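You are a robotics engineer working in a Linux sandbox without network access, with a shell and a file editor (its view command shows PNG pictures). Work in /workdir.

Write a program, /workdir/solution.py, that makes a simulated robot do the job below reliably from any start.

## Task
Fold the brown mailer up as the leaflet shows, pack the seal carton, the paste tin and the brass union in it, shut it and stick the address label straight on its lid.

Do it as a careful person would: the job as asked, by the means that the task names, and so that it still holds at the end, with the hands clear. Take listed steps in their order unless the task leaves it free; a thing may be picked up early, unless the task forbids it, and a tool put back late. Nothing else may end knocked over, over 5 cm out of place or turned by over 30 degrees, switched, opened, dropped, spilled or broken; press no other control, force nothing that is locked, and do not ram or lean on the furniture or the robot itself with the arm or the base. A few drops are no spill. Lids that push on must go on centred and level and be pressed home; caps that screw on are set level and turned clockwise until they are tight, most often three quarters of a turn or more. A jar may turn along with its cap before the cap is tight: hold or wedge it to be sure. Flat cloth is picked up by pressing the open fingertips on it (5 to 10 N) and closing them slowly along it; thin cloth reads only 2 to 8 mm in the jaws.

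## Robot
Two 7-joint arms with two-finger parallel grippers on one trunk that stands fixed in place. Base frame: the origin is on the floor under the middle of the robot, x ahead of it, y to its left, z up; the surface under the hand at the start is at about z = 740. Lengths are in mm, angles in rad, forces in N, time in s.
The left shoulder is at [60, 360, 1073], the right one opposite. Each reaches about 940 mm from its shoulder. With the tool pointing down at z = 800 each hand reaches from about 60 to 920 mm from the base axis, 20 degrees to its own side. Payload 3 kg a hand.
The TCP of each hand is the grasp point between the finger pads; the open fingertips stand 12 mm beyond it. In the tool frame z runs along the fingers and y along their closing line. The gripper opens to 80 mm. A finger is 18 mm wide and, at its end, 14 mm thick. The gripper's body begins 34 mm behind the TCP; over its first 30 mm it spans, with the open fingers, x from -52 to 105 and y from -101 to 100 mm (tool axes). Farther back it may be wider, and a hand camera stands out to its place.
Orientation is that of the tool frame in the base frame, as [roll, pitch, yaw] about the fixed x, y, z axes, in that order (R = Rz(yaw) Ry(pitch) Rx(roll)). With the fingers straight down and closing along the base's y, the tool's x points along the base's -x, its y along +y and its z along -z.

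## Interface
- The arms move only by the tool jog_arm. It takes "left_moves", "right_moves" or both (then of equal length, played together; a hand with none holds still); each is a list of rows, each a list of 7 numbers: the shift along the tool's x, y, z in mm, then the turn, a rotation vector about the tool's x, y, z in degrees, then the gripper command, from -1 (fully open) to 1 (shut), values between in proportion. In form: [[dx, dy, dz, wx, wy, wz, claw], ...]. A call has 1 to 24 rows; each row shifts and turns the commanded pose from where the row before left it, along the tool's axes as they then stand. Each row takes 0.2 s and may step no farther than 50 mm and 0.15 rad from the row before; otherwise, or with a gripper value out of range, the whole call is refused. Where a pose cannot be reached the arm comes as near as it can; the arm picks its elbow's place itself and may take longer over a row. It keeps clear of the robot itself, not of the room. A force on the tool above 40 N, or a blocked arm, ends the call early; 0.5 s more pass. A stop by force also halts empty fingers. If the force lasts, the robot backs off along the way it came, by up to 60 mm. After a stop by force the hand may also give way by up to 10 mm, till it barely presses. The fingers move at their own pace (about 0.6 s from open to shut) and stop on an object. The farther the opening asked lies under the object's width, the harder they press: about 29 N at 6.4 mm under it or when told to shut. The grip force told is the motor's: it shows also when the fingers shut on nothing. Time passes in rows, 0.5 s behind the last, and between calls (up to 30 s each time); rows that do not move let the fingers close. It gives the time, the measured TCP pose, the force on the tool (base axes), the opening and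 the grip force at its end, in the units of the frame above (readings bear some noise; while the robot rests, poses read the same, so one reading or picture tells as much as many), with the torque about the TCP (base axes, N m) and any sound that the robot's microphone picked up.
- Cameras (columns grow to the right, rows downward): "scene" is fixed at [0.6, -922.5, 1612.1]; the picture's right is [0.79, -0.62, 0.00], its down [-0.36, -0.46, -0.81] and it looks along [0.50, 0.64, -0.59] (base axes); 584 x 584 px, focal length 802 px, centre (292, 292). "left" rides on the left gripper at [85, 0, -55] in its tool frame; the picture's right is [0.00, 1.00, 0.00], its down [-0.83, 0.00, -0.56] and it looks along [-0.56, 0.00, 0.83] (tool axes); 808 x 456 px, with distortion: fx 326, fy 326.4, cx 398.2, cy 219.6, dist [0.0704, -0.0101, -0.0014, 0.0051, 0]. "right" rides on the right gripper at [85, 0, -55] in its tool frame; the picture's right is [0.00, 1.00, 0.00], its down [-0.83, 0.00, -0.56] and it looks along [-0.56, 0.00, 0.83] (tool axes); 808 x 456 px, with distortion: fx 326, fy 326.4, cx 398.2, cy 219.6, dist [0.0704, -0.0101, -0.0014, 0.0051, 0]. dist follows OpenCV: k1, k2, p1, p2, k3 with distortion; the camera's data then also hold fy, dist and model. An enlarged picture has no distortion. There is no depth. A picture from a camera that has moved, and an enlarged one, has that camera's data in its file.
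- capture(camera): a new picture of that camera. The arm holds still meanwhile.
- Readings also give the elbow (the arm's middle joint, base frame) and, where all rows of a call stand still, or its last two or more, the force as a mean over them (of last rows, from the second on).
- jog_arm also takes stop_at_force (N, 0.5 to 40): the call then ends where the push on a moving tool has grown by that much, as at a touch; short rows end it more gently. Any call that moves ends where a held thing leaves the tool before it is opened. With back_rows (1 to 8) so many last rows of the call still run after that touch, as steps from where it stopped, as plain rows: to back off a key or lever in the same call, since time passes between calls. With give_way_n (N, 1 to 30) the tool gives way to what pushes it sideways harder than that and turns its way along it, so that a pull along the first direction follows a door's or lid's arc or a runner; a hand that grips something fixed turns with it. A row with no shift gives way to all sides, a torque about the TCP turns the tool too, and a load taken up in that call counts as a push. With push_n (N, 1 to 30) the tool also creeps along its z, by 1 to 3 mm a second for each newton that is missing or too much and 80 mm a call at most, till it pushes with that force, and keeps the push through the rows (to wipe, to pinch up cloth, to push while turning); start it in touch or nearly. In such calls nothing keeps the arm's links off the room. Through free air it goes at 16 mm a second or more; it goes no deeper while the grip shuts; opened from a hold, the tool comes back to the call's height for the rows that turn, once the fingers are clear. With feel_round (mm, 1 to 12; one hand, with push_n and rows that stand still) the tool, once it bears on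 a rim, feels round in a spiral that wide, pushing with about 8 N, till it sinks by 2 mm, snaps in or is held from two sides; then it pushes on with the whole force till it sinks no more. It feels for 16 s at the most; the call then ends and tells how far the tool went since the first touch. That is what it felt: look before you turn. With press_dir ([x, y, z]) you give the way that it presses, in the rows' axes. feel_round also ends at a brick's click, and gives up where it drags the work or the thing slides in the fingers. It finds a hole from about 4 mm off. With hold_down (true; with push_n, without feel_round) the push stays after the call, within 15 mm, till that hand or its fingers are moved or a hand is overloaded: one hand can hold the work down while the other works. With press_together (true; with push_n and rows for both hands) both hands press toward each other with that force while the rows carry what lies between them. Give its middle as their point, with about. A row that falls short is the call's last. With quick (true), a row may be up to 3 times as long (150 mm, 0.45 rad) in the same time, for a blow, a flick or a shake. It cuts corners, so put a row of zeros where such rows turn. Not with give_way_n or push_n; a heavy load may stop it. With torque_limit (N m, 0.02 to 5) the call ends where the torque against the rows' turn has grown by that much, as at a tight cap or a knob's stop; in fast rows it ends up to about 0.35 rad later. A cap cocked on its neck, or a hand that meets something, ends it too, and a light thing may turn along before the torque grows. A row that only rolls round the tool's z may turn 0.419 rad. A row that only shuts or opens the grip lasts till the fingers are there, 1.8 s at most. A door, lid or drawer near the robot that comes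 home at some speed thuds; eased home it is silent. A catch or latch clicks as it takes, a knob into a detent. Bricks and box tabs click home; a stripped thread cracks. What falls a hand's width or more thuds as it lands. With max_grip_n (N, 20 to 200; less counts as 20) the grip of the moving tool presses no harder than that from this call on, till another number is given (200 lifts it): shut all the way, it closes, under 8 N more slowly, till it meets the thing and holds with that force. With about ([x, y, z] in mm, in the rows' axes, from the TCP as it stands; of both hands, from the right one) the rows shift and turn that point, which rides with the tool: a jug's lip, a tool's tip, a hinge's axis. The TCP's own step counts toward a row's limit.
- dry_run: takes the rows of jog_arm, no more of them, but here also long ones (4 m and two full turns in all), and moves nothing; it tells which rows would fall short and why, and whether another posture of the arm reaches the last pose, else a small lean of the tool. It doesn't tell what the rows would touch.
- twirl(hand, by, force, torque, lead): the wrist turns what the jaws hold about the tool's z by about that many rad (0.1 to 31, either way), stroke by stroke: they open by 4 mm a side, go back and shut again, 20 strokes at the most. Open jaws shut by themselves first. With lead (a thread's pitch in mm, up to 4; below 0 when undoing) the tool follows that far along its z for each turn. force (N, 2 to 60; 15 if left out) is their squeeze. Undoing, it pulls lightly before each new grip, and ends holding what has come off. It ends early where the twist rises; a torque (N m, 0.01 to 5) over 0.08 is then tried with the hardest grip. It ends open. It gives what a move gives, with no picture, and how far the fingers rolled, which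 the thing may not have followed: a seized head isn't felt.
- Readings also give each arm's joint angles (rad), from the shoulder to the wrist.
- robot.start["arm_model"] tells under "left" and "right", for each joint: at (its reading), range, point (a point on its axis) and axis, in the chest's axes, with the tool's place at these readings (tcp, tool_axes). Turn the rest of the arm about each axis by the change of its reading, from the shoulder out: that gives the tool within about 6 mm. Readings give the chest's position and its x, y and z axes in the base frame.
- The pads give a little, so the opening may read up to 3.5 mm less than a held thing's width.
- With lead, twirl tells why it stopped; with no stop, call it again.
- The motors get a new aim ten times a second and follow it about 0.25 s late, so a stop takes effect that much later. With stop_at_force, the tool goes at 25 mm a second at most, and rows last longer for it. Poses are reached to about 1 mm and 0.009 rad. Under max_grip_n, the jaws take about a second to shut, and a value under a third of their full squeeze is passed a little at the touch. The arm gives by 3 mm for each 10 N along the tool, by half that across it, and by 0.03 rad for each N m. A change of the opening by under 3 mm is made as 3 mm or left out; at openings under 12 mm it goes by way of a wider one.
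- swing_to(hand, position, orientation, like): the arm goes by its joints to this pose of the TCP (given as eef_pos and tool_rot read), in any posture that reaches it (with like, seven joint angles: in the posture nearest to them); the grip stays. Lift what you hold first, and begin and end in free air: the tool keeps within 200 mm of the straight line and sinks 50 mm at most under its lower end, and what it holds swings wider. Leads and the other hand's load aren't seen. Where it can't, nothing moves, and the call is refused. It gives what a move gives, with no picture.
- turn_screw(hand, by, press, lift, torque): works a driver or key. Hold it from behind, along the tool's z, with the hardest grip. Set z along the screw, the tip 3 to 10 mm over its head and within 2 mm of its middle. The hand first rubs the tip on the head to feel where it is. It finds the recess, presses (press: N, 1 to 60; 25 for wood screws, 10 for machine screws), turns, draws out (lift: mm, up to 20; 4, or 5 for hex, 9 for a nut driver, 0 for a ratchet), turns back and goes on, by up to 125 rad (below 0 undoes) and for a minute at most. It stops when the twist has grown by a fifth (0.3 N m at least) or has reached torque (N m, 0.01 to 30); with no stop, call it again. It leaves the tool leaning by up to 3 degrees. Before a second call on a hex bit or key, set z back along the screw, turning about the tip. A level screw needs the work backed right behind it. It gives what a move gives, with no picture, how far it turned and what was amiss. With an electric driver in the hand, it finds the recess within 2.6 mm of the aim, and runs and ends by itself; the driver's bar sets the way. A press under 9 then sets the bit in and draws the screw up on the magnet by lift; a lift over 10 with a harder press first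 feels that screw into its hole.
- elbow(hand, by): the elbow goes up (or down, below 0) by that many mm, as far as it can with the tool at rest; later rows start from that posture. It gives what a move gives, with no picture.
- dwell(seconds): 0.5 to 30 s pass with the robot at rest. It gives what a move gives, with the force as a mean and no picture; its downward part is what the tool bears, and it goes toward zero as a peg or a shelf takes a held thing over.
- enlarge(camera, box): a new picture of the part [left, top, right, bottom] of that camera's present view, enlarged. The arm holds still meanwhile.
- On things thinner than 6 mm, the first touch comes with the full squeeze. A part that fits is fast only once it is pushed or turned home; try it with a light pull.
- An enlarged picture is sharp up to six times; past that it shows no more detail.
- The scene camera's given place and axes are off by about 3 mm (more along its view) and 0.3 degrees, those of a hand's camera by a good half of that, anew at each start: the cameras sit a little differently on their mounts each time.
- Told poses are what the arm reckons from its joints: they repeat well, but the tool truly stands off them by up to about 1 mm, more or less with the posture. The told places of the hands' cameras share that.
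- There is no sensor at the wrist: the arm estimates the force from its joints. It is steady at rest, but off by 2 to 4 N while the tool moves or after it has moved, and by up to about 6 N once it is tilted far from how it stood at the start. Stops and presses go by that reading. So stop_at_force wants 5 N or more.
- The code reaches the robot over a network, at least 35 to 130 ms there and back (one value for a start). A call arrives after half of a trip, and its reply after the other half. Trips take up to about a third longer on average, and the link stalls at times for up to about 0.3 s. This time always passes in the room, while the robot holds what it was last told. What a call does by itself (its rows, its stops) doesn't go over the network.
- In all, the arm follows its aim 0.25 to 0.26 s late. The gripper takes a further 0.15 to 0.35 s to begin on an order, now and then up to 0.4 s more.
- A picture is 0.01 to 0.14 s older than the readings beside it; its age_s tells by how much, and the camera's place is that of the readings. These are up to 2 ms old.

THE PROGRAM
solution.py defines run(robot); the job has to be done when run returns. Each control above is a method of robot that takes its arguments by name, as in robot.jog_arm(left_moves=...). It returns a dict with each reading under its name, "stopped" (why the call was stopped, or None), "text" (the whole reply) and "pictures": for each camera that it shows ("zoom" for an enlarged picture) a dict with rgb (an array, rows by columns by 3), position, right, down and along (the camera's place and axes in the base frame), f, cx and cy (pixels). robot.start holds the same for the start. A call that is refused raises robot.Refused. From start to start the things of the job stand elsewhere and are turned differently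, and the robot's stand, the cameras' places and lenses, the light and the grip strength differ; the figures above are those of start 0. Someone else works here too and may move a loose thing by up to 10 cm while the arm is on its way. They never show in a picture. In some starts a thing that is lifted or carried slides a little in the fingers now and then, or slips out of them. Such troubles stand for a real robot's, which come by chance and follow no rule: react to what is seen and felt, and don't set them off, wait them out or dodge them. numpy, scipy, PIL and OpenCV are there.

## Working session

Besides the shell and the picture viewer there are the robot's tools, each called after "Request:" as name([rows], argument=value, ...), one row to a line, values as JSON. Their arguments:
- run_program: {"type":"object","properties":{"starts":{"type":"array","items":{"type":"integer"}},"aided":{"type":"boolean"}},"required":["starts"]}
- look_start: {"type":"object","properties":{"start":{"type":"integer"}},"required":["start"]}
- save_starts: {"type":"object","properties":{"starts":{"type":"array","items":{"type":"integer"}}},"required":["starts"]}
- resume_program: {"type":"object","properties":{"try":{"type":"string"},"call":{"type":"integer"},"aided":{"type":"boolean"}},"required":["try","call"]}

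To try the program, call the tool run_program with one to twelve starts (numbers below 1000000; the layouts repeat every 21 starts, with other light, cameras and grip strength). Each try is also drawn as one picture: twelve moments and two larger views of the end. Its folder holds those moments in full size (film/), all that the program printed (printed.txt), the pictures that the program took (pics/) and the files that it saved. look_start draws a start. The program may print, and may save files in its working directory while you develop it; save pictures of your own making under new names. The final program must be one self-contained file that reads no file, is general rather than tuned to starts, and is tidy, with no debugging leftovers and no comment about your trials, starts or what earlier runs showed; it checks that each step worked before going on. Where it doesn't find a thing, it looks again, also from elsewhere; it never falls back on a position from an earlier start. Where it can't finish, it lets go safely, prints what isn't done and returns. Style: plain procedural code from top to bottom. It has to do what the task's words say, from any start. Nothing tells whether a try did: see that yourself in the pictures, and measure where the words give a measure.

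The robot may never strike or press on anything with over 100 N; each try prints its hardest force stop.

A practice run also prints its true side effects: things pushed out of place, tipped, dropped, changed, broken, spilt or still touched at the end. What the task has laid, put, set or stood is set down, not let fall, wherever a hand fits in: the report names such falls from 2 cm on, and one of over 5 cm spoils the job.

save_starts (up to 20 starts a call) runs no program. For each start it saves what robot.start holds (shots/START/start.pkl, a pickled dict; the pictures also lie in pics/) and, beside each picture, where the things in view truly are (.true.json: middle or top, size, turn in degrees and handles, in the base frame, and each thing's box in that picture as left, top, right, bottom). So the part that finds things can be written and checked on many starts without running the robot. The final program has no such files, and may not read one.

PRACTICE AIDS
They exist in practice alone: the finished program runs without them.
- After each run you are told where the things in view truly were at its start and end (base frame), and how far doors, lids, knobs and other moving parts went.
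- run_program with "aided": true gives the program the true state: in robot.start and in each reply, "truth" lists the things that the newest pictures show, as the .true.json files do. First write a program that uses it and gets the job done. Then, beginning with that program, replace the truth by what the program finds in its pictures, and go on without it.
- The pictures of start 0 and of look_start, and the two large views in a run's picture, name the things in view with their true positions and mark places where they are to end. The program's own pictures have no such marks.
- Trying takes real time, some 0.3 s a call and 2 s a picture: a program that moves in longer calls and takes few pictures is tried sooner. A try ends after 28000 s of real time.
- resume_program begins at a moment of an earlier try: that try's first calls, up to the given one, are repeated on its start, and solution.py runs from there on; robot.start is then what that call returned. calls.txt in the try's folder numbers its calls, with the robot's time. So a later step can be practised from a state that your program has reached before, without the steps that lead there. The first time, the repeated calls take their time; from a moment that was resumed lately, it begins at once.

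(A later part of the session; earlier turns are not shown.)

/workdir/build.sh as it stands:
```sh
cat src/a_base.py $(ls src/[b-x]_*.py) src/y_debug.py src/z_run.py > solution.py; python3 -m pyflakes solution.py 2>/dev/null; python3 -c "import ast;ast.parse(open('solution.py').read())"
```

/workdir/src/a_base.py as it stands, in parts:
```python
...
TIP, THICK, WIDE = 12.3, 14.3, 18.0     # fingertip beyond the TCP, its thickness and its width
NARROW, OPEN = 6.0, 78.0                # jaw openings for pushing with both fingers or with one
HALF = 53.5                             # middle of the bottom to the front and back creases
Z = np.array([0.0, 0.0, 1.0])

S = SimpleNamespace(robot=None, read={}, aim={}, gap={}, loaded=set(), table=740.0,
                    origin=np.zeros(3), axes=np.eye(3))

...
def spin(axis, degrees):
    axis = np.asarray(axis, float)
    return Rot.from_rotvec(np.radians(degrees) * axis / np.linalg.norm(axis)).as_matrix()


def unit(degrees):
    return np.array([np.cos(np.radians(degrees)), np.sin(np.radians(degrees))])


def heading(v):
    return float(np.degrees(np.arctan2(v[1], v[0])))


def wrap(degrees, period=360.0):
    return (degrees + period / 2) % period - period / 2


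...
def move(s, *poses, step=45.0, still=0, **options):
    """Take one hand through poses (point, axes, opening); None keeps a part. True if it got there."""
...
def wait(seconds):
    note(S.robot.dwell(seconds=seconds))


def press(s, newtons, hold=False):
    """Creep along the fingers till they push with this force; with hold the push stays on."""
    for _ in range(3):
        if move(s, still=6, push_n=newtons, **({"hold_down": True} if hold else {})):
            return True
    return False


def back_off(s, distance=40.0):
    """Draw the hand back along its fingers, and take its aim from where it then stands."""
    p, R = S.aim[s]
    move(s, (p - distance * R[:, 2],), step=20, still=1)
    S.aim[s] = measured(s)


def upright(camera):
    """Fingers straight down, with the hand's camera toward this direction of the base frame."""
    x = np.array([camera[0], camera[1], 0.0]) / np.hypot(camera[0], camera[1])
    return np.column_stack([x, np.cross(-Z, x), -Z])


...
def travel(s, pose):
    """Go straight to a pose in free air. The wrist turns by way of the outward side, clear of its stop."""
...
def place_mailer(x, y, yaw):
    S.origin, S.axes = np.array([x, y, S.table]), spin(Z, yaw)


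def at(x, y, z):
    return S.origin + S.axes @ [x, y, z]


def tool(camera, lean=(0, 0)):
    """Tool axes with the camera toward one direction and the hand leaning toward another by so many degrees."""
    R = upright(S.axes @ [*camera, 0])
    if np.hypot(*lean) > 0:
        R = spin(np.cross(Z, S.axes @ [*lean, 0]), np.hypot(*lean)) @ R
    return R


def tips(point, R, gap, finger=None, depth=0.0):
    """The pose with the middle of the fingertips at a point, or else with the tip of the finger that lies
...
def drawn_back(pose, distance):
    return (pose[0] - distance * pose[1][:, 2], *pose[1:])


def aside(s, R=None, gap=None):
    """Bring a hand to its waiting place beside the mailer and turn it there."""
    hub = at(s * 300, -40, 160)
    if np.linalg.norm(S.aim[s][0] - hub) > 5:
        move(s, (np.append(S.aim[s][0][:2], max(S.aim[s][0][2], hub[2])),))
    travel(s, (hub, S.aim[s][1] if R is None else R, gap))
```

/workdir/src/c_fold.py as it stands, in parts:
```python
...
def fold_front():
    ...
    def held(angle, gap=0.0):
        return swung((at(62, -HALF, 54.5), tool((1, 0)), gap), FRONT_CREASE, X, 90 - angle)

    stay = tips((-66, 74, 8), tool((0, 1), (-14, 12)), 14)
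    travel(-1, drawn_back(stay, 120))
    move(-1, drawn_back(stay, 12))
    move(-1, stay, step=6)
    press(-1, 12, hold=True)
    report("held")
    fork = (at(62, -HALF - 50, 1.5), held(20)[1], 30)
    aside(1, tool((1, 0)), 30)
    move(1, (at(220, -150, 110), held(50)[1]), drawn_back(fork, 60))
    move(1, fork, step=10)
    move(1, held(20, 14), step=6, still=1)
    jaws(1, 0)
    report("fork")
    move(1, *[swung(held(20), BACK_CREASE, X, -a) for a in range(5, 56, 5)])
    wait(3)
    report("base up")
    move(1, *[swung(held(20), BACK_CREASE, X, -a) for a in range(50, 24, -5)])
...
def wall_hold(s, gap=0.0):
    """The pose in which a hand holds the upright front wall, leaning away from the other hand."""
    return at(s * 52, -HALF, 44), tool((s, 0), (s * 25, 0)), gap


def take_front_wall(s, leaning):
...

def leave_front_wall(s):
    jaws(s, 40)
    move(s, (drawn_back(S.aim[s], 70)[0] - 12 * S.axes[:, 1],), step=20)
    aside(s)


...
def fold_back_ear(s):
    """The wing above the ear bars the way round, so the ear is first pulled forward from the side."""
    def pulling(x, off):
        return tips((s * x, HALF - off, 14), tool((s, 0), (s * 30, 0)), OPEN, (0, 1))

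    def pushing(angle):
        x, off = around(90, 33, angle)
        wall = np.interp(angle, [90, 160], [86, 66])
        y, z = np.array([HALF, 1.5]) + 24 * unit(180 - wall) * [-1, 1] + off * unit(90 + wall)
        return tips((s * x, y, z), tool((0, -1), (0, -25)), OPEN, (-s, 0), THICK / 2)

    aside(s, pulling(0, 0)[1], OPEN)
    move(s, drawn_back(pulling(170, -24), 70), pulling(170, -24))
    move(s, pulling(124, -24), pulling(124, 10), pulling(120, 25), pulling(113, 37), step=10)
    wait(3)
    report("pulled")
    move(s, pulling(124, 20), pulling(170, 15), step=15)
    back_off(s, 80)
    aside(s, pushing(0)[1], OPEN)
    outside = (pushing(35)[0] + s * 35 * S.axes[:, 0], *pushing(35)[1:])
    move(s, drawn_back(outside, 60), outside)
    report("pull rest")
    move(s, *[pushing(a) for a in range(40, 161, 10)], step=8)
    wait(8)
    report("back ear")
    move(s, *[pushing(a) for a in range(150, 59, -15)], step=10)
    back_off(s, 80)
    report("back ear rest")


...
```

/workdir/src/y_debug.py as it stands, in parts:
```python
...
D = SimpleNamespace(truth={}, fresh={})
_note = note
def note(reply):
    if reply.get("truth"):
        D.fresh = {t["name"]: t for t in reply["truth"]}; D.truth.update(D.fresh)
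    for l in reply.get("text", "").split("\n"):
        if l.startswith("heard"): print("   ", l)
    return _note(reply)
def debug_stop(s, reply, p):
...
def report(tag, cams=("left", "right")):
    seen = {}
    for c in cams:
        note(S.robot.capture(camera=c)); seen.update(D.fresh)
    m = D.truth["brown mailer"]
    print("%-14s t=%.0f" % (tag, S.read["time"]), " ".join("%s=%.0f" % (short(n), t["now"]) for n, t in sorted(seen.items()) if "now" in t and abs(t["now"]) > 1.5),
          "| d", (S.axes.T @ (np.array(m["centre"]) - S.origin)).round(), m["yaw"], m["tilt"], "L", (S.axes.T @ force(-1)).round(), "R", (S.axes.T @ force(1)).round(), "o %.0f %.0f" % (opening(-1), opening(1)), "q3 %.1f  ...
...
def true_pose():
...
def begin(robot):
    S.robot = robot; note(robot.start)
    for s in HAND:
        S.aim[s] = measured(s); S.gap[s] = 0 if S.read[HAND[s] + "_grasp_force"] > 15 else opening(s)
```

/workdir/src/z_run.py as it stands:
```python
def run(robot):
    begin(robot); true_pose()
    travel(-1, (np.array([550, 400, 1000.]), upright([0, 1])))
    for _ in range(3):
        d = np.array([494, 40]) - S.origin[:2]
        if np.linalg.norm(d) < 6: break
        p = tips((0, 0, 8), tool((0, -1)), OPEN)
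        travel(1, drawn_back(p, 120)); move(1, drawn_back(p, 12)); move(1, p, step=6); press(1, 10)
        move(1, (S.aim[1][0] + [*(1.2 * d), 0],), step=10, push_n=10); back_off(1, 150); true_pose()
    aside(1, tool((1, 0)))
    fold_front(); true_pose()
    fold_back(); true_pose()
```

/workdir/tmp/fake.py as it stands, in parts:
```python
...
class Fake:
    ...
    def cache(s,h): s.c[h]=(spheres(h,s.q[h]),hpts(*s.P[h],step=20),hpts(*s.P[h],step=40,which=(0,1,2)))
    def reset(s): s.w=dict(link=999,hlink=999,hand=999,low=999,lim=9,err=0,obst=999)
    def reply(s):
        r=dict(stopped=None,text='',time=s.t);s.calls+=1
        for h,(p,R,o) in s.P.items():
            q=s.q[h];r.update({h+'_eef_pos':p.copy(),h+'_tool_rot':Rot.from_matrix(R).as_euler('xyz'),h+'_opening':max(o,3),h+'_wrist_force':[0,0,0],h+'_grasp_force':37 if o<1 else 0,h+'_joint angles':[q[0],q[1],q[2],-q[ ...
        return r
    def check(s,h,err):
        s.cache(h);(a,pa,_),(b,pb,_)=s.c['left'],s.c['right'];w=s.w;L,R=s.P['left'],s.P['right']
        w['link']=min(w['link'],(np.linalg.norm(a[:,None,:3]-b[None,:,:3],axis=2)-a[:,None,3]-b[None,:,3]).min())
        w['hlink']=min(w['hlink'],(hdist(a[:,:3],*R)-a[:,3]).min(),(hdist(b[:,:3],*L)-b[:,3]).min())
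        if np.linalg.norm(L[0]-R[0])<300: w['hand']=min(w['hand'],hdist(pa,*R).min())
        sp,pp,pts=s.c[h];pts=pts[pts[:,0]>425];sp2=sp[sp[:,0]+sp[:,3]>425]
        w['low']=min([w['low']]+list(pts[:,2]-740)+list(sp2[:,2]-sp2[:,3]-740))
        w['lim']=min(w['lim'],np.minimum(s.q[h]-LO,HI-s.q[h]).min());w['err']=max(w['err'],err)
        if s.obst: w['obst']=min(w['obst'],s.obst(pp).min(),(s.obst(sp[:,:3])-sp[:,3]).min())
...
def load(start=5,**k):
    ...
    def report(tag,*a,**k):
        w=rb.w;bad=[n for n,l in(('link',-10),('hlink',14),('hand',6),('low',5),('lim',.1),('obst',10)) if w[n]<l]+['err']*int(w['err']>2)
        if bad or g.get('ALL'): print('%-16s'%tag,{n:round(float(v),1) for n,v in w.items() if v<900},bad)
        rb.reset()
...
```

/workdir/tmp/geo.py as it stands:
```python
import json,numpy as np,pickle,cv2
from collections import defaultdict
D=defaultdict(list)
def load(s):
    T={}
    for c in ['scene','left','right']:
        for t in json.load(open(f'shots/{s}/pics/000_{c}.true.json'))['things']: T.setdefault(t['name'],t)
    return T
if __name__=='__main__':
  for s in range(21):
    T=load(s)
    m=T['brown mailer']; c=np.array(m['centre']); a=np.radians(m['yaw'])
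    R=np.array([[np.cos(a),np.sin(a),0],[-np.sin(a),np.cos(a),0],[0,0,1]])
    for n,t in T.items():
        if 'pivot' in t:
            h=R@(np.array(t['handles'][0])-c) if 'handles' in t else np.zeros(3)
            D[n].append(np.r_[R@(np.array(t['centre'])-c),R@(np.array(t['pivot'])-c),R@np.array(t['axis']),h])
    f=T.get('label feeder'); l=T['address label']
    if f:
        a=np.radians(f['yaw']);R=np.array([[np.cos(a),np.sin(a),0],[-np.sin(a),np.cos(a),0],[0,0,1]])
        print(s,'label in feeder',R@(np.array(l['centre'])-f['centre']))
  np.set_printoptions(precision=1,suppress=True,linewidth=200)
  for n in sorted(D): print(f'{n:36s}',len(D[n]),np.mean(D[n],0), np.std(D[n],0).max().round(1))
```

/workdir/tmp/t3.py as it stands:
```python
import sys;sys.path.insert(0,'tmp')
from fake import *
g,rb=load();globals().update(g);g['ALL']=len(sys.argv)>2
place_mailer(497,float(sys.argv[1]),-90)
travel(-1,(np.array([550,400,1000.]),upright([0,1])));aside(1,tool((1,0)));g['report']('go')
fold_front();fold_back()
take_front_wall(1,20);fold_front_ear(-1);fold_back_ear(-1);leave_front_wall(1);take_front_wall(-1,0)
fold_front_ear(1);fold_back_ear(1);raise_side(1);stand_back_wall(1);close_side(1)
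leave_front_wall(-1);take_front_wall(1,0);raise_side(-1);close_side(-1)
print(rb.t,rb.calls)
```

```bash
cd /workdir; python3 - <<'E'
s=open('src/c_fold.py').read()
s=s.replace('''move(1, (at(220, -150, 110), held(50)[1]), drawn_back(fork, 60))''','''move(1, (at(110, -115, 110),), (at(62, -135, 60), held(55)[1]), drawn_back(fork, 40))''')
s=s.replace('''    wait(2)
    back_off(s, 80)
''','''    wait(2)
    back_off(s, 35)
    move(s, (at(s * 150, -6, 130),))
''')
open('src/c_fold.py','w').write(s)
E
python3 tmp/t3.py 40 all | head -8; python3 tmp/t3.py 40; python3 tmp/t3.py 100;  python3 tmp/t3.py -20; sh build.sh
```

```text
go               {'link': 296.3, 'hlink': 298.7, 'low': 194.0, 'lim': 0.3, 'err': 0.0} []
held             {'link': 257.5, 'hlink': 255.7, 'low': 23.3, 'lim': 0.6, 'err': 0.0} []
fork             {'link': 94.3, 'hlink': 99.1, 'hand': 119.9, 'low': 139.4, 'lim': 0.3, 'err': 0.0} []
base up          {'link': 33.8, 'hlink': 35.8, 'hand': 65.3, 'low': 143.5, 'lim': 0.6, 'err': 0.0} []
base down        {'link': 37.6, 'hlink': 46.5, 'hand': 71.2, 'low': 40.7, 'lim': 0.2, 'err': 0.0} []
front up         {'link': 213.3, 'hlink': 209.3, 'low': 30.4, 'lim': 0.6, 'err': 0.0} []
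front rest       {'link': 214.1, 'hlink': 211.5, 'low': 44.0, 'lim': 0.2, 'err': 0.0} []
behind           {'link': 142.4, 'hlink': 186.3, 'low': 30.6, 'lim': 0.2, 'err': 0.0} []
378.9999999999939 187
wall taken       {'link': 40.6, 'hlink': 93.3, 'hand': 92.1, 'low': 41.7, 'lim': 0.0, 'err': 273.8} ['lim', 'err']
tipped           {'link': 131.0, 'hlink': 72.3, 'hand': 98.6, 'low': 43.5, 'lim': 0.0, 'err': 0.0} ['lim']
under            {'link': 137.6, 'hlink': 166.2, 'hand': 129.5, 'low': 18.6, 'lim': 0.0, 'err': 0.0} ['lim']
top              {'link': 43.4, 'hlink': 10.4, 'hand': 13.0, 'low': 85.8, 'lim': 0.9, 'err': 0.0} ['hlink']
side done        {'link': 45.0, 'hlink': 4.4, 'hand': 17.8, 'low': 133.8, 'lim': 0.7, 'err': 0.0} ['hlink']
wall taken       {'link': 124.6, 'hlink': 75.2, 'hand': 91.1, 'low': 41.7, 'lim': 0.0, 'err': 282.7} ['lim', 'err']
tipped           {'link': 351.7, 'hlink': 266.4, 'low': 43.5, 'lim': 0.0, 'err': 281.8} ['lim', 'err']
under            {'link': 261.7, 'hlink': 176.2, 'hand': 129.5, 'low': 18.6, 'lim': 0.0, 'err': 75.1} ['lim', 'err']
side up          {'link': 160.1, 'hlink': 73.9, 'hand': 67.9, 'low': 27.5, 'lim': 0.0, 'err': 42.3} ['lim', 'err']
side rest        {'link': 173.0, 'hlink': 85.8, 'hand': 77.2, 'low': 63.6, 'lim': 0.0, 'err': 94.5} ['lim', 'err']
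over             {'link': 159.1, 'hlink': 75.7, 'hand': 47.8, 'low': 29.1, 'lim': 0.0, 'err': 96.2} ['lim', 'err']
150              {'link': 57.6, 'hlink': 48.8, 'hand': 12.3, 'low': 48.7, 'lim': 0.0, 'err': 51.8} ['lim', 'err']
squeeze          {'link': 26.3, 'hlink': 43.7, 'hand': 11.5, 'low': 53.8, 'lim': 0.0, 'err': 71.9} ['lim', 'err']
squeeze 2        {'link': 39.5, 'hlink': 49.9, 'hand': 12.0, 'low': 59.2, 'lim': 0.0, 'err': 57.9} ['lim', 'err']
top              {'link': 73.6, 'hlink': 43.7, 'hand': 12.2, 'low': 85.8, 'lim': 0.0, 'err': 74.9} ['lim', 'err']
side done        {'link': 91.5, 'hlink': 43.7, 'hand': 16.2, 'low': 133.8, 'lim': 0.0, 'err': 79.5} ['lim', 'err']
378.9999999999939 187
behind           {'link': 126.7, 'hlink': 191.9, 'low': 30.6, 'lim': 0.2, 'err': 8.2} ['err']
pull rest        {'link': 63.2, 'hlink': 118.6, 'hand': 124.4, 'low': 14.0, 'lim': 0.1, 'err': 0.0} ['lim']
378.9999999999939 187
```

Request:
resume_program(try="034_start5", call=0, aided=true)

```text
refused: call: 1 to 38 in that try
```

```bash
cd /workdir; cat tmp/lay.py; python3 - <<'E'
import sys;sys.path.insert(0,'tmp')
from geo import *
for s in range(21):
    T=load(s);print(s,[(n[:6],[round(v) for v in T[n]['centre'][:2]],round(T[n].get('yaw',0))) for n in ('brown mailer','label feeder','seal carton','paste tin','brass union') if n in T])
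E
```

```text
import sys;sys.path.insert(0,'tmp')
from geo import *
H=[(0,-112.5),(90,-112.5),(114,-108),(139.5,-94),(139.5,-55),(151,-55),(217,-48),(217,48),(151,55),(139.5,55),(139.5,94),(114,108),(84,112),(105,124),(131,157),(131,191),(82,208),(77,215),(77,255),(65,266.5)]
O=np.array(H+[(-x,y) for x,y in H[::-1]])
ims=[];names=set()
for s in range(21):
    T=load(s);names|={n for n in T if not n.startswith('brown')};k=0.22
    im=np.full((200,250,3),255,np.uint8)
    px=lambda P:np.c_[125-P[:,1]*k,200-(P[:,0]-250)*k].astype(np.int32)
    def R(a):a=np.radians(a);return np.array([[np.cos(a),-np.sin(a)],[np.sin(a),np.cos(a)]])
    m=T['brown mailer'];cv2.fillPoly(im,[px(O@R(m['yaw']).T+m['centre'][:2])],(120,170,210))
    for n,t in T.items():
        if n.startswith('brown') or 'size' not in t: continue
        a,b=np.array(t['size'][:2])/2
        cv2.polylines(im,[px(np.array([(a,b),(a,-b),(-a,-b),(-a,b)])@R(t['yaw']).T+t['centre'][:2])],True,(255,0,0) if 'label' in n else (0,0,200),1)
    cv2.line(im,tuple(px(np.array([[450,600]]))[0]),tuple(px(np.array([[450,-600]]))[0]),(0,150,0))
    cv2.line(im,(125,190),(125,200),(0,0,0))
    cv2.putText(im,str(s),(2,14),0,.5,(0,0,0));cv2.rectangle(im,(0,0),(249,199),(150,150,150));ims.append(im)
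ims+=[ims[0]*0+255]*4
cv2.imwrite('tmp/a.png',np.vstack([np.hstack(ims[i:i+5]) for i in range(0,25,5)])[:1000]);print(names)
0 [('brown ', [615, 38], 151), ('label ', [835, -355], -81), ('seal c', [514, 244], -179), ('paste ', [788, 240], -9), ('brass ', [579, 282], -79)]
1 [('brown ', [624, -5], 130), ('seal c', [830, 342], -101), ('paste ', [818, 235], 87), ('brass ', [522, 363], 30)]
2 [('brown ', [644, -85], 10), ('label ', [675, -345], -63), ('seal c', [621, 336], 55), ('paste ', [796, 202], 48), ('brass ', [553, 252], 114)]
3 [('brown ', [544, 76], -105), ('seal c', [654, 337], -101), ('paste ', [854, 174], -145), ('brass ', [805, 246], 155)]
4 [('brown ', [558, -22], -59), ('seal c', [591, 224], -173), ('paste ', [848, 158], 78), ('brass ', [697, 221], 59)]
5 [('brown ', [568, 37], -88), ('label ', [836, -250], -116), ('seal c', [861, 227], 61), ('paste ', [662, 410], -124), ('brass ', [528, 280], 19)]
6 [('brown ', [571, 86], 153), ('seal c', [722, 277], 9), ('paste ', [542, 326], -125), ('brass ', [726, 365], -136)]
7 [('brown ', [628, 177], -85), ('label ', [780, -261], -106), ('seal c', [867, 460], -19), ('paste ', [779, 384], -100), ('brass ', [673, 457], -19)]
8 [('brown ', [638, -94], -121), ('label ', [639, -365], -71), ('seal c', [700, 271], 43), ('paste ', [815, 213], -7), ('brass ', [708, 135], -10)]
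9 [('brown ', [595, 60], 150), ('seal c', [759, 226], 19), ('paste ', [865, 26], 10), ('brass ', [829, 189], -86)]
10 [('brown ', [561, 15], -114), ('seal c', [654, 296], 70), ('paste ', [814, 349], -37), ('brass ', [809, 215], -70)]
11 [('brown ', [538, 94], -86), ('seal c', [580, 430], -68), ('paste ', [858, 345], 110), ('brass ', [614, 277], -109)]
12 [('brown ', [631, -132], 96), ('seal c', [495, 158], 77), ('paste ', [661, 274], -25), ('brass ', [754, 260], -170)]
13 [('brown ', [652, 29], 91), ('label ', [612, -263], -85), ('seal c', [810, 275], -60), ('paste ', [509, 318], 117), ('brass ', [890, 224], -159)]
14 [('brown ', [542, -2], -94), ('seal c', [866, 254], -20), ('paste ', [820, 133], -14), ('brass ', [622, 185], -97)]
15 [('brown ', [652, -99], -1), ('label ', [632, -355], -62), ('seal c', [858, 158], 73), ('paste ', [510, 237], 138), ('brass ', [712, 218], 166)]
16 [('brown ', [594, -58], 79), ('label ', [678, -349], -114), ('seal c', [735, 274], -177), ('paste ', [915, 228], -104), ('brass ', [623, 350], 54)]
17 [('brown ', [591, 129], -108), ('seal c', [753, 340], 112), ('paste ', [834, 309], -58), ('brass ', [673, 473], 173)]
18 [('brown ', [580, -98], -85), ('label ', [820, -396], -104), ('seal c', [827, 259], 171), ('paste ', [876, 86], -126), ('brass ', [797, 135], -3)]
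19 [('brown ', [598, -63], -81), ('seal c', [650, 234], -175), ('paste ', [785, 165], 140), ('brass ', [723, 255], -55)]
20 [('brown ', [628, 85], 152), ('label ', [647, -282], -69), ('seal c', [824, 215], 177), ('paste ', [721, 334], -74), ('brass ', [708, 478], 25)]
```

```bash
cd /workdir; cat runs/034_start5/calls.txt | cut -c1-110 | head -40; python3 - <<'E'
import sys;sys.path.insert(0,'tmp')
from geo import *
for s in range(21):
    T=load(s);l=T['address label'];print(s,[round(v) for v in l['centre']],round(l['yaw']),end=' | ')
print();print(load(0).keys())
E
```

```text
1 0.1 s capture
2 0.2 s capture
3 0.3 s capture
4 3.4 s jog_arm
5 5.2 s jog_arm
6 6.3 s jog_arm
7 7.3 s jog_arm
8 9.2 s jog_arm
9 11.6 s jog_arm
10 14.0 s jog_arm
11 14.1 s capture
12 14.2 s capture
13 14.3 s capture
14 15.1 s jog_arm
15 16.3 s jog_arm
16 17.3 s jog_arm
17 19.1 s jog_arm
18 20.1 s jog_arm
19 22.5 s jog_arm
20 22.6 s capture
21 22.7 s capture
22 22.8 s capture
23 23.6 s jog_arm
24 26.8 s jog_arm
25 29.8 s jog_arm
26 31.0 s jog_arm
27 32.0 s jog_arm
28 33.8 s jog_arm
29 34.0 s capture
30 34.1 s capture
31 36.6 s jog_arm
32 38.2 s jog_arm
33 39.0 s jog_arm
34 40.3 s jog_arm
35 42.1 s jog_arm
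36 42.2 s capture
37 42.3 s capture
38 43.1 s jog_arm
0 [790, -362, 815] -81 | 1 [656, -317, 815] -103 | 2 [634, -366, 815] -63 | 3 [738, -307, 815] -84 | 4 [741, -365, 815] -54 | 5 [795, -230, 815] -116 | 6 [741, -244, 815] -89 | 7 [736, -248, 815] -106 | 8 [595, -380, 815] -71 | 9 [689, -318, 815] -56 | 10 [630, -331, 815] -109 | 11 [760, -157, 815] -71 | 12 [735, -439, 815] -68 | 13 [566, -267, 815] -85 | 14 [736, -372, 815] -71 | 15 [592, -377, 815] -62 | 16 [636, -330, 815] -114 | 17 [809, -101, 815] -84 | 18 [776, -385, 815] -104 | 19 [727, -305, 815] -92 | 20 [604, -299, 815] -69 | 
dict_keys(['brown mailer', 'seal carton', 'brown mailer inside', 'paste tin', 'brass union', 'address label', 'brown mailer left lid wing', 'brown mailer tuck flap', 'brown mailer lid', 'brown mailer left back ear', 'brown mailer back wall', 'brown mailer left outer wall', 'brown mailer left wall top', 'brown mailer right lid wing', 'brown mailer left inner wall', 'label feeder'])
```

Request:
run_program(starts=[5], aided=true)

```text
start 5: the program ran to its end; ended at 132 s after 94 calls; force stops 0; side effects: none; picture: runs/035_start5/film.png
truly, at the start (base frame, mm): brown mailer middle [568.0, 37.0, 741.0], turned -88.0 degrees; seal carton middle [861.0, 227.0, 748.0], turned 61.0 degrees; brown mailer inside top [572.0, 37.0, 743.0], turned -88.0 degrees; paste tin middle [662.0, 410.0, 748.0], turned -124.0 degrees; brass union middle [528.0, 280.0, 748.0], turned 19.0 degrees; address label middle [795.0, -230.0, 815.0], turned -116.0 degrees; brown mailer right inner wall middle [574.0, -150.0, 741.0], turned to 0.0 degrees (shut 90.0, open 0.0); brown mailer right wall top middle [573.0, -118.0, 741.0], turned to 0.0 degrees (shut 90.0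, open 0.0); brown mailer right back ear middle [653.0, -74.0, 741.0], turned to 0.0 degrees (shut 90.0, open 0.0); brown mailer right outer wall middle [572.0, -86.0, 741.0], turned to -0.0 degrees (shut 90.0, open 0.0); brown mailer left inner wall middle [561.0, 223.0, 741.0], turned to 0.0 degrees (shut 90.0, open 0.0); brown mailer left wall top middle [563.0, 192.0, 741.0], turned to 0.0 degrees (shut 90.0, open 0.0); brown mailer right lid wing middle [735.0, -61.0, 741.0], turned to 0.0 degrees (shut 90.0, open 0.0); brown mailer left front ear middle [483.0, 147.0, 741.0], turned to -0.0 degrees (shut 90.0, open 0.0); label feeder middle [836.0, -250.0, 777.0], turned -116.0 degrees; brown mailer left outer wall middle [564.0, 159.0, 741.0], turned to -0.0 degrees (shut 90.0, open 0.0)
truly, at the end (base frame, mm): brown mailer middle [494.0, 39.0, 742.0], turned -87.0 degrees; seal carton middle [861.0, 227.0, 748.0], turned 61.0 degrees; brown mailer inside top [498.0, 39.0, 743.0], turned -87.0 degrees; paste tin middle [662.0, 410.0, 748.0], turned -124.0 degrees; brass union middle [528.0, 280.0, 748.0], turned 19.0 degrees; address label middle [795.0, -230.0, 815.0], turned -116.0 degrees; brown mailer right inner wall middle [504.0, -147.0, 741.0], turned to 0.1 degrees (shut 90.0, open 0.0); brown mailer right wall top middle [502.0, -115.0, 742.0], turned to -0.1 degrees (shut 90.0, open 0.0); brown mailer right lid wing middle [558.0, -61.0, 852.0], turned to 0.0 degrees (shut 90.0, open 0.0); brown mailer right outer wall middle [501.0, -83.0, 742.0], turned to 0.0 degrees (shut 90.0, open 0.0); brown mailer right back ear middle [560.0, -70.0, 769.0], turned to -11.1 degrees (shut 90.0, open 0.0); brown mailer right front ear middle [436.0, -77.0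, 767.0], turned to 0.0 degrees (shut 90.0, open 0.0); brown mailer left inner wall middle [485.0, 226.0, 742.0], turned to -0.0 degrees (shut 90.0, open 0.0); brown mailer left wall top middle [486.0, 194.0, 742.0], turned to -0.1 degrees (shut 90.0, open 0.0); brown mailer left lid wing middle [547.0, 145.0, 852.0], turned to 0.3 degrees (shut 90.0, open 0.0); brown mailer lid middle [553.0, 42.0, 851.0], turned to 1.5 degrees (shut 90.0, open 0.0)
truly, parts that move: brown mailer right inner wall turns from 90 (shut) to 0 (open) degrees: 0 at the start, 0 to 0.2 on the way, 0.1 at the end; brown mailer right wall top turns from 90 (shut) to 0 (open) degrees: 0 at the start, -0.2 to 0.2 on the way, -0.1 at the end; brown mailer right back ear turns from 90 (shut) to 0 (open) degrees: 0 at the start, -24.9 to 0 on the way, -11.1 at the end; brown mailer right outer wall turns from 90 (shut) to 0 (open) degrees: -0 at the start, -0.5 to 1.4 on the way, 0 at the end; brown mailer left inner wall turns from 90 (shut) to 0 (open) degrees: 0 at the start, 0 to 0 on the way, -0 at the end; brown mailer left wall top turns from 90 (shut) to 0 (open) degrees: 0 at the start, -0.1 to 0 on the way, -0.1 at the end; brown mailer right lid wing turns from 90 (shut) to 0 (open) degrees: 0 at the start, 0 to 0 on the way, 0 at the end; brown mailer left front ear turns from 90 (shut) to 0 (open) degrees: -0 at the start, -0 to -0 on the way, 0 at the end
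pose [568.  37.] -88.2
pose [509.4  40.6] -88.5
pose [498.2  40.6] -88.7
held           t=34  | d [-0. -0.  2.] -89.0 0 L [-4. -0. 11.] R [ 0. -1. -2.] o 14 80 q3 0.2 0.1
fork           t=44 f=17 | d [1. 1. 3.] -89.0 1 L [-2.  0. 12.] R [-4.  3.  2.] o 14 3 q3 0.2 -0.1
base up        t=51 b=55 f=18 | d [ 2. 24. 46.] -88.0 56 L [-0. -0. 12.] R [-1. -1.  2.] o 14 2 q3 0.2 0.0
base down      t=59 b=25 f=16 | d [3. 2. 3.] -89.0 1 L [1. 0. 0.] R [-5.  3.  3.] o 14 2 q3 0.0 -0.2
front up       t=69 b=24 f=117 | d [3. 2. 2.] -89.0 0 L [ 1. -0.  1.] R [ 3. -2.  3.] o 14 2 q3 0.0 0.6
front rest     t=78  | d [3. 3. 3.] -89.0 1 L [1. 0. 0.] R [ 0. -0. -2.] o 14 40 q3 0.0 -0.4
pose [500.7  38. ] -89.1
behind         t=91 f=67 | d [0. 0. 2.] -89.0 0 L [-0. -1.  1.] R [ 6. -2. 12.] o 7 70 q3 -0.1 -0.4
40             t=94 f=67 lid=4 | d [-0. -3.  2.] -88.0 0 L [-1.  0.  0.] R [ 5. -3. 14.] o 7 69 q3 -0.1 -0.4
139            t=102 b=138 LbE=-4 RbE=-4 | d [-1.  1.  1.] -89.0 0 L [-1. -1.  7.] R [ 4. -0. 13.] o 78 70 q3 -0.0 -0.4
overfold       t=114 b=147 f=67 LbE=-25 RbE=-25 | d [-1.  1.  1.] -89.0 0 L [-1. -3. 12.] R [ 4. -1. 13.] o 79 70 q3 -0.0 -0.4
back rest      t=131 RbE=-11 | d [-1. -7.  2.] -87.0 0 L [-1. -1.  0.] R [ 3.  1. -2.] o 78 70 q3 -0.3 -0.6
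pose [494.1  39.1] -87.0
```

View /workdir/runs/035_start5/film.png

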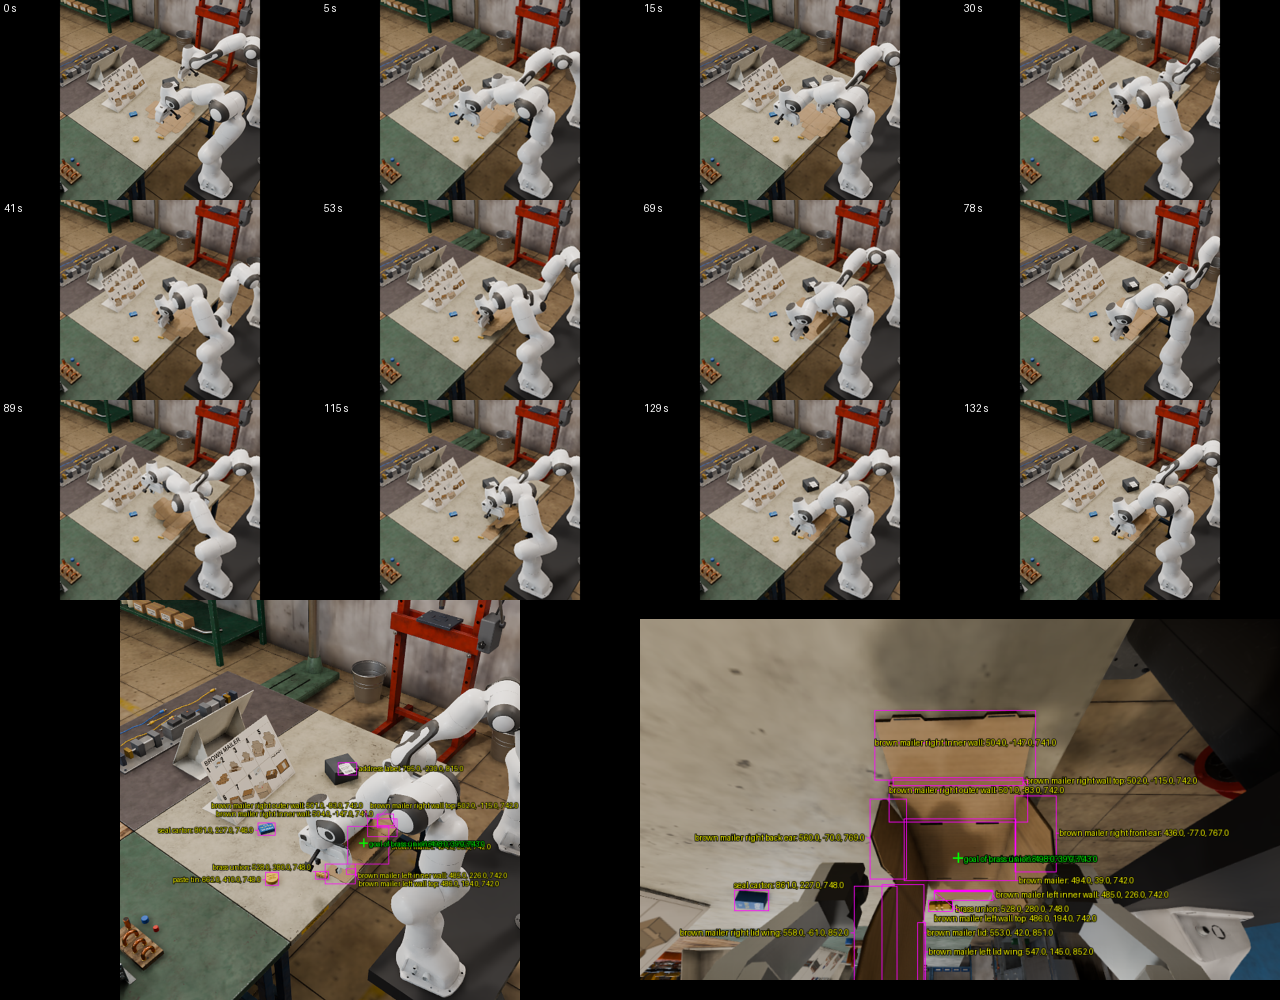

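```bash
cd /workdir; tail -12 runs/035_start5/calls.txt; ls runs/035_start5/pics | tail -8; ls runs/035_start5/film
```

```text
83 121.6 s jog_arm
84 123.6 s jog_arm
85 125.2 s jog_arm
86 126.8 s jog_arm
87 127.6 s jog_arm
88 129.2 s jog_arm
89 131.2 s jog_arm
90 131.3 s capture
91 131.4 s capture
92 131.5 s capture
93 131.6 s capture
94 131.8 s capture
109_right.json
109_right.png
110_scene.json
110_scene.png
111_left.json
111_left.png
112_right.json
112_right.png
00_0s.png
01_5s.png
02_15s.png
03_30s.png
04_41s.png
05_53s.png
06_69s.png
07_78s.png
08_89s.png
09_115s.png
10_129s.png
11_132s.png
```

```bash
cd /workdir; cp src/z_run.py tmp/z_drag.py; cat > go.sh <<'E'
#!/bin/sh
# usage: go.sh 'python statements'  -> dev main
printf 'def run(robot):\n    begin(robot)\n    %s\n' "$1" > src/z_run.py; sh build.sh
E
chmod +x go.sh; ./go.sh 'true_pose(); take_front_wall(1,20); true_pose(); fold_front_ear(-1); fold_back_ear(-1); aside(-1); leave_front_wall(1); true_pose(); report("end")'
```

```text
(no output)
```

Request:
resume_program(try="035_start5", call=89, aided=true)

```text
start 5: the program ran to its end; ended at 217 s after 59 calls; force stops 0; side effects: none; picture: runs/036_start5/film.png
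truly, at the start (base frame, mm): brown mailer middle [568.0, 37.0, 741.0], turned -88.0 degrees; seal carton middle [861.0, 227.0, 748.0], turned 61.0 degrees; brown mailer inside top [572.0, 37.0, 743.0], turned -88.0 degrees; paste tin middle [662.0, 410.0, 748.0], turned -124.0 degrees; brass union middle [528.0, 280.0, 748.0], turned 19.0 degrees; address label middle [795.0, -230.0, 815.0], turned -116.0 degrees; brown mailer right inner wall middle [574.0, -150.0, 741.0], turned to 0.0 degrees (shut 90.0, open 0.0); brown mailer right wall top middle [573.0, -118.0, 741.0], turned to 0.0 degrees (shut 90.0, open 0.0); brown mailer right back ear middle [653.0, -74.0, 741.0], turned to 0.0 degrees (shut 90.0, open 0.0); brown mailer right outer wall middle [572.0, -86.0, 741.0], turned to -0.0 degrees (shut 90.0, open 0.0); brown mailer left inner wall middle [561.0, 223.0, 741.0], turned to 0.0 degrees (shut 90.0, open 0.0); brown mailer left wall top middle [563.0, 192.0, 741.0], turned to 0.0 degrees (shut 90.0, open 0.0); brown mailer right lid wing middle [735.0, -61.0, 741.0], turned to 0.0 degrees (shut 90.0, open 0.0); brown mailer left front ear middle [483.0, 147.0, 741.0], turned to -0.0 degrees (shut 90.0, open 0.0); label feeder middle [836.0, -250.0, 777.0], turned -116.0 degrees; brown mailer left outer wall middle [564.0, 159.0, 741.0], turned to -0.0 degrees (shut 90.0, open 0.0)
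truly, at the end (base frame, mm): brown mailer middle [496.0, 38.0, 741.0], turned -87.0 degrees; seal carton middle [861.0, 227.0, 748.0], turned 61.0 degrees; brown mailer inside top [500.0, 38.0, 743.0], turned -87.0 degrees; paste tin middle [662.0, 410.0, 748.0], turned -124.0 degrees; brass union middle [578.0, 289.0, 748.0], turned 19.0 degrees; address label middle [795.0, -230.0, 815.0], turned -116.0 degrees; brown mailer left inner wall middle [486.0, 225.0, 742.0], turned to -0.0 degrees (shut 90.0, open 0.0); brown mailer right inner wall middle [506.0, -148.0, 742.0], turned to 0.1 degrees (shut 90.0, open 0.0); brown mailer right wall top middle [505.0, -116.0, 742.0], turned to -0.1 degrees (shut 90.0, open 0.0); brown mailer left wall top middle [488.0, 193.0, 742.0], turned to -0.1 degrees (shut 90.0, open 0.0); brown mailer right front ear middle [438.0, -78.0, 767.0], turned to 0.0 degrees (shut 90.0, open 0.0); brown mailer left lid wing middle [571.0, 146.0, 848.0], turned to 0.3 degrees (shut 90.0, open 0.0); brown mailer right lid wing middle [583.0, -60.0, 848.0], turned to 0.0 degrees (shut 90.0, open 0.0); brown mailer right outer wall middle [503.0, -84.0, 742.0], turned to 0.1 degrees (shut 90.0, open 0.0); brown mailer left outer wall middle [489.0, 161.0, 742.0], turned to 0.1 degrees (shut 90.0, open 0.0); brown mailer left front ear middle [449.0, 124.0, 776.0], turned to 93.5 degrees (shut 90.0, open 0.0)
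truly, parts that move: brown mailer right inner wall turns from 90 (shut) to 0 (open) degrees: 0 at the start, 0 to 0.2 on the way, 0.1 at the end; brown mailer right wall top turns from 90 (shut) to 0 (open) degrees: 0 at the start, -0.2 to 0.2 on the way, -0.1 at the end; brown mailer right back ear turns from 90 (shut) to 0 (open) degrees: 0 at the start, -24.9 to 0 on the way, -11.1 at the end; brown mailer right outer wall turns from 90 (shut) to 0 (open) degrees: -0 at the start, -0.5 to 1.4 on the way, 0.1 at the end; brown mailer left inner wall turns from 90 (shut) to 0 (open) degrees: 0 at the start, 0 to 0 on the way, -0 at the end; brown mailer left wall top turns from 90 (shut) to 0 (open) degrees: 0 at the start, -0.1 to 0 on the way, -0.1 at the end; brown mailer right lid wing turns from 90 (shut) to 0 (open) degrees: 0 at the start, 0 to 0 on the way, 0 at the end; brown mailer left front ear turns from 90 (shut) to 0 (open) degrees: -0 at the start, -0 to 159.1 on the way, 93.5 at the end
pose [494.1  39.1] -87.0
wall taken     t=142 b=84 f=90 RbE=-11 | d [0. 1. 2.] -87.0 0 L [-0.  0.  1.] R [ 6. -1.  5.] o 78 3 q3 -0.3 -0.3
pose [495.   39.2] -87.5
front ear      t=162 b=84 f=90 LbE=-11 LfE=158 | d [ 0. -0.  1.] -87.0 0 L [-0.  0.  2.] R [ 3. -1.  5.] o 78 3 q3 0.1 -0.3
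front ear rest t=167 b=84 f=90 LfE=94 RbE=-11 | d [ 0. -0.  1.] -87.0 0 L [-0.  0. -1.] R [ 4. -2.  8.] o 78 3 q3 0.1 -0.3
pulled         t=180 b=90 f=90 LbE=69 LfE=94 | d [ 0. -0.  2.] -87.0 0 L [-1.  1.  0.] R [ 3. -4.  6.] o 78 3 q3 -0.1 -0.3
pull rest      t=190 b=86 f=90 LbE=37 LfE=94 | d [ 0. -0.  2.] -87.0 0 L [-1. -1.  0.] R [3. 0. 5.] o 78 3 q3 0.2 -0.3
back ear       t=203 b=77 f=90 LbE=160 LfE=94 | d [1. 1. 1.] -88.0 0 L [-1. -1.  0.] R [5. 1. 6.] o 78 3 q3 -0.3 -0.3
back ear rest  t=208 b=75 f=90 LbE=95 LfE=94 | d [ 0. -0.  2.] -87.0 0 L [-1. -1. -0.] R [4. 2. 4.] o 78 3 q3 -0.5 -0.3
pose [496.  38.] -86.9
end            t=217 LfE=94 | d [0. 0. 1.] -87.0 0 L [-1. -1.  0.] R [ 2.  0. -2.] o 78 40 q3 -2.2 -0.7
```

```bash
cd /workdir
python3 - <<'E'
s=open('tmp/fake.py').read()
s=s.replace("lim=9,err=0,obst=999)","lim=9,err=0,obst=999,q2=9)").replace("w['err']=max(w['err'],err)","w['err']=max(w['err'],err);w['q2']=min(w['q2'],s.q[h][1])").replace("('obst',10))","('obst',10),('q2',.08))").replace("round(float(v),1)","round(float(v),2 if n in('lim','q2') else None)")
open('tmp/fake.py','w').write(s)
s=open('src/a_base.py').read()
s=s.replace("hub = at(s * 300, -40, 160)","hub = at(s * 290, 0, 130)")
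open('src/a_base.py','w').write(s)
s=open('tmp/t3.py').read()
s=s.replace("take_front_wall(1,20);","take_front_wall(1,20);place_mailer(560,float(sys.argv[1]),-90);move(1,wall_hold(1));")
open('tmp/t3.py','w').write(s)
E
for y in 150 110; do echo y=$y; python3 tmp/t3.py $y; done
```

```text
y=150
go               {'link': 296, 'hlink': 299, 'low': 164, 'lim': 0.45, 'err': 0, 'q2': -0.3} ['q2']
held             {'link': 232, 'hlink': 227, 'low': 23, 'lim': 0.42, 'err': 0, 'q2': -0.04} ['q2']
base down        {'link': 26, 'hlink': 28, 'hand': 71, 'low': 41, 'lim': 0.07, 'err': 0, 'q2': 0.18} ['lim']
erect            {'link': 70, 'hlink': 51, 'hand': 120, 'low': 141, 'lim': 0.75, 'err': 0, 'q2': 0.05} ['q2']
over             {'link': 60, 'hlink': 49, 'hand': 48, 'low': 29, 'lim': 0.73, 'err': 0, 'q2': 0.05} ['q2']
377.399999999994 189
y=110
go               {'link': 296, 'hlink': 299, 'low': 164, 'lim': 0.45, 'err': 0, 'q2': -0.3} ['q2']
held             {'link': 238, 'hlink': 233, 'low': 23, 'lim': 0.5, 'err': 0, 'q2': -0.04} ['q2']
erect            {'link': 72, 'hlink': 61, 'hand': 120, 'low': 141, 'lim': 0.71, 'err': 0, 'q2': 0.01} ['q2']
over             {'link': 48, 'hlink': 55, 'hand': 48, 'low': 29, 'lim': 0.69, 'err': 0, 'q2': 0.01} ['q2']
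377.399999999994 189
```

```bash
cd /workdir; cat > src/d_goods.py <<'E'


# ---------------------------------------------------------------- the goods

SHOULDER = np.array([60.0, 360.0])


def grasp(spot, closing, lean, height, gap):
    """The left hand's pose over a spot, closing along a heading and leaning toward its camera."""
    camera = unit(170 + wrap(closing + 90 - 170, 180))
    R = spin(np.cross(Z, [*camera, 0]), lean) @ upright(camera)
    return np.array([*spot, S.table + height + 6]) - (TIP - 6) * R[:, 2], R, gap


def pick(name, closing, width, lean):
    spot = S.goods[name][0]
    travel(-1, grasp(spot, closing, lean, 60, width + 16))
    move(-1, grasp(spot, closing, lean, 5, None), step=15)
    move(-1, (None, None, 0), still=7, max_grip_n=20)
    move(-1, (S.aim[-1][0] + 24 * Z,), step=12)
    report("picked", ())


def park(name, place):
    spot, yaw = S.goods[name]
    long, short = SIZE[name]
    away = heading(spot - SHOULDER)
    closing, width = min((yaw, long), (yaw + 90, short), key=lambda c: abs(wrap(c[0] - away - 90, 180)))
    if long == short:
        closing = away + 90
    lean = np.clip((np.linalg.norm(spot - SHOULDER) - 770) / 3.5, 0, 26)
    pick(name, closing, width, lean)
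    move(-1, grasp(place, closing, lean, 29, 0), step=30)
    move(-1, grasp(place, closing, lean, 6, 0), step=8)
    move(-1, (None, None, width + 16), still=3, max_grip_n=200)
    move(-1, (S.aim[-1][0] + 55 * Z,))
    S.goods[name] = np.array(place, float), yaw
E
python3 - <<'E'
s=open('src/a_base.py').read()
s=s.replace("origin=np.zeros(3), axes=np.eye(3))","origin=np.zeros(3), axes=np.eye(3), goods={})")
s=s.replace("Z = np.array([0.0, 0.0, 1.0])\n","Z = np.array([0.0, 0.0, 1.0])\nSIZE = {\"seal carton\": (60, 40), \"paste tin\": (49, 49), \"brass union\": (46, 20)}\n")
open('src/a_base.py','w').write(s)
s=open('src/y_debug.py').read()
s=s.replace("    return _note(reply)","""    if "left_joint angles" in reply:
        with open("joints.txt", "a") as f: print("%.1f" % reply["time"], np.array(reply["left_joint angles"]), np.array(reply["right_joint angles"]), file=f)
    return _note(reply)""")
s+='''def true_goods():
    for n in SIZE:
        if n in D.truth: S.goods[n] = np.array(D.truth[n]["centre"][:2]), D.truth[n]["yaw"]
def dev_drag(goal):
    for _ in range(4):
        d = np.array(goal) - S.origin[:2]
        if np.linalg.norm(d) < 6: break
        p = tips((0, 0, 8), tool((0, -1)), OPEN)
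        travel(1, drawn_back(p, 120)); move(1, drawn_back(p, 12)); move(1, p, step=6); press(1, 10)
        move(1, (S.aim[1][0] + [*(d * min(1.45, 150 / np.linalg.norm(d))), 0],), step=10, push_n=10); back_off(1, 150); true_pose()
'''
open('src/y_debug.py','w').write(s)
s=open('src/c_fold.py').read()
s=s.replace('''def leave_front_wall(s):''','''def carry_mailer(s, x, y):
    """Slide the mailer by its held front wall to a place, square to the robot."""
    place_mailer(x, y, -90)
    move(s, (wall_hold(s)[0] + Z, wall_hold(s)[1]), step=8)
    move(s, (wall_hold(s)[0] - 2 * Z,), step=1.5)


def leave_front_wall(s):''')
open('src/c_fold.py','w').write(s)
E
./go.sh 'true_pose(); true_goods(); print(S.goods); move(1,(np.array([600,-250,980.]),)); park("brass union",(700,490)); true_pose(); true_goods(); park("paste tin",(790,470)); true_pose(); true_goods(); park("seal carton",(760,385)); true_pose(); move(-1,(np.array([600,400,950.]),)); dev_drag((494,140)); aside(1); fold_front(); true_pose(); fold_back(); true_pose(); take_front_wall(1,20); carry_mailer(1,560,150); true_pose(); fold_front_ear(-1); fold_back_ear(-1); aside(-1); leave_front_wall(1); true_pose(); take_front_wall(-1,0); true_pose(); fold_front_ear(1); fold_back_ear(1); aside(1); true_pose()'
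```

```text
(no output)
```

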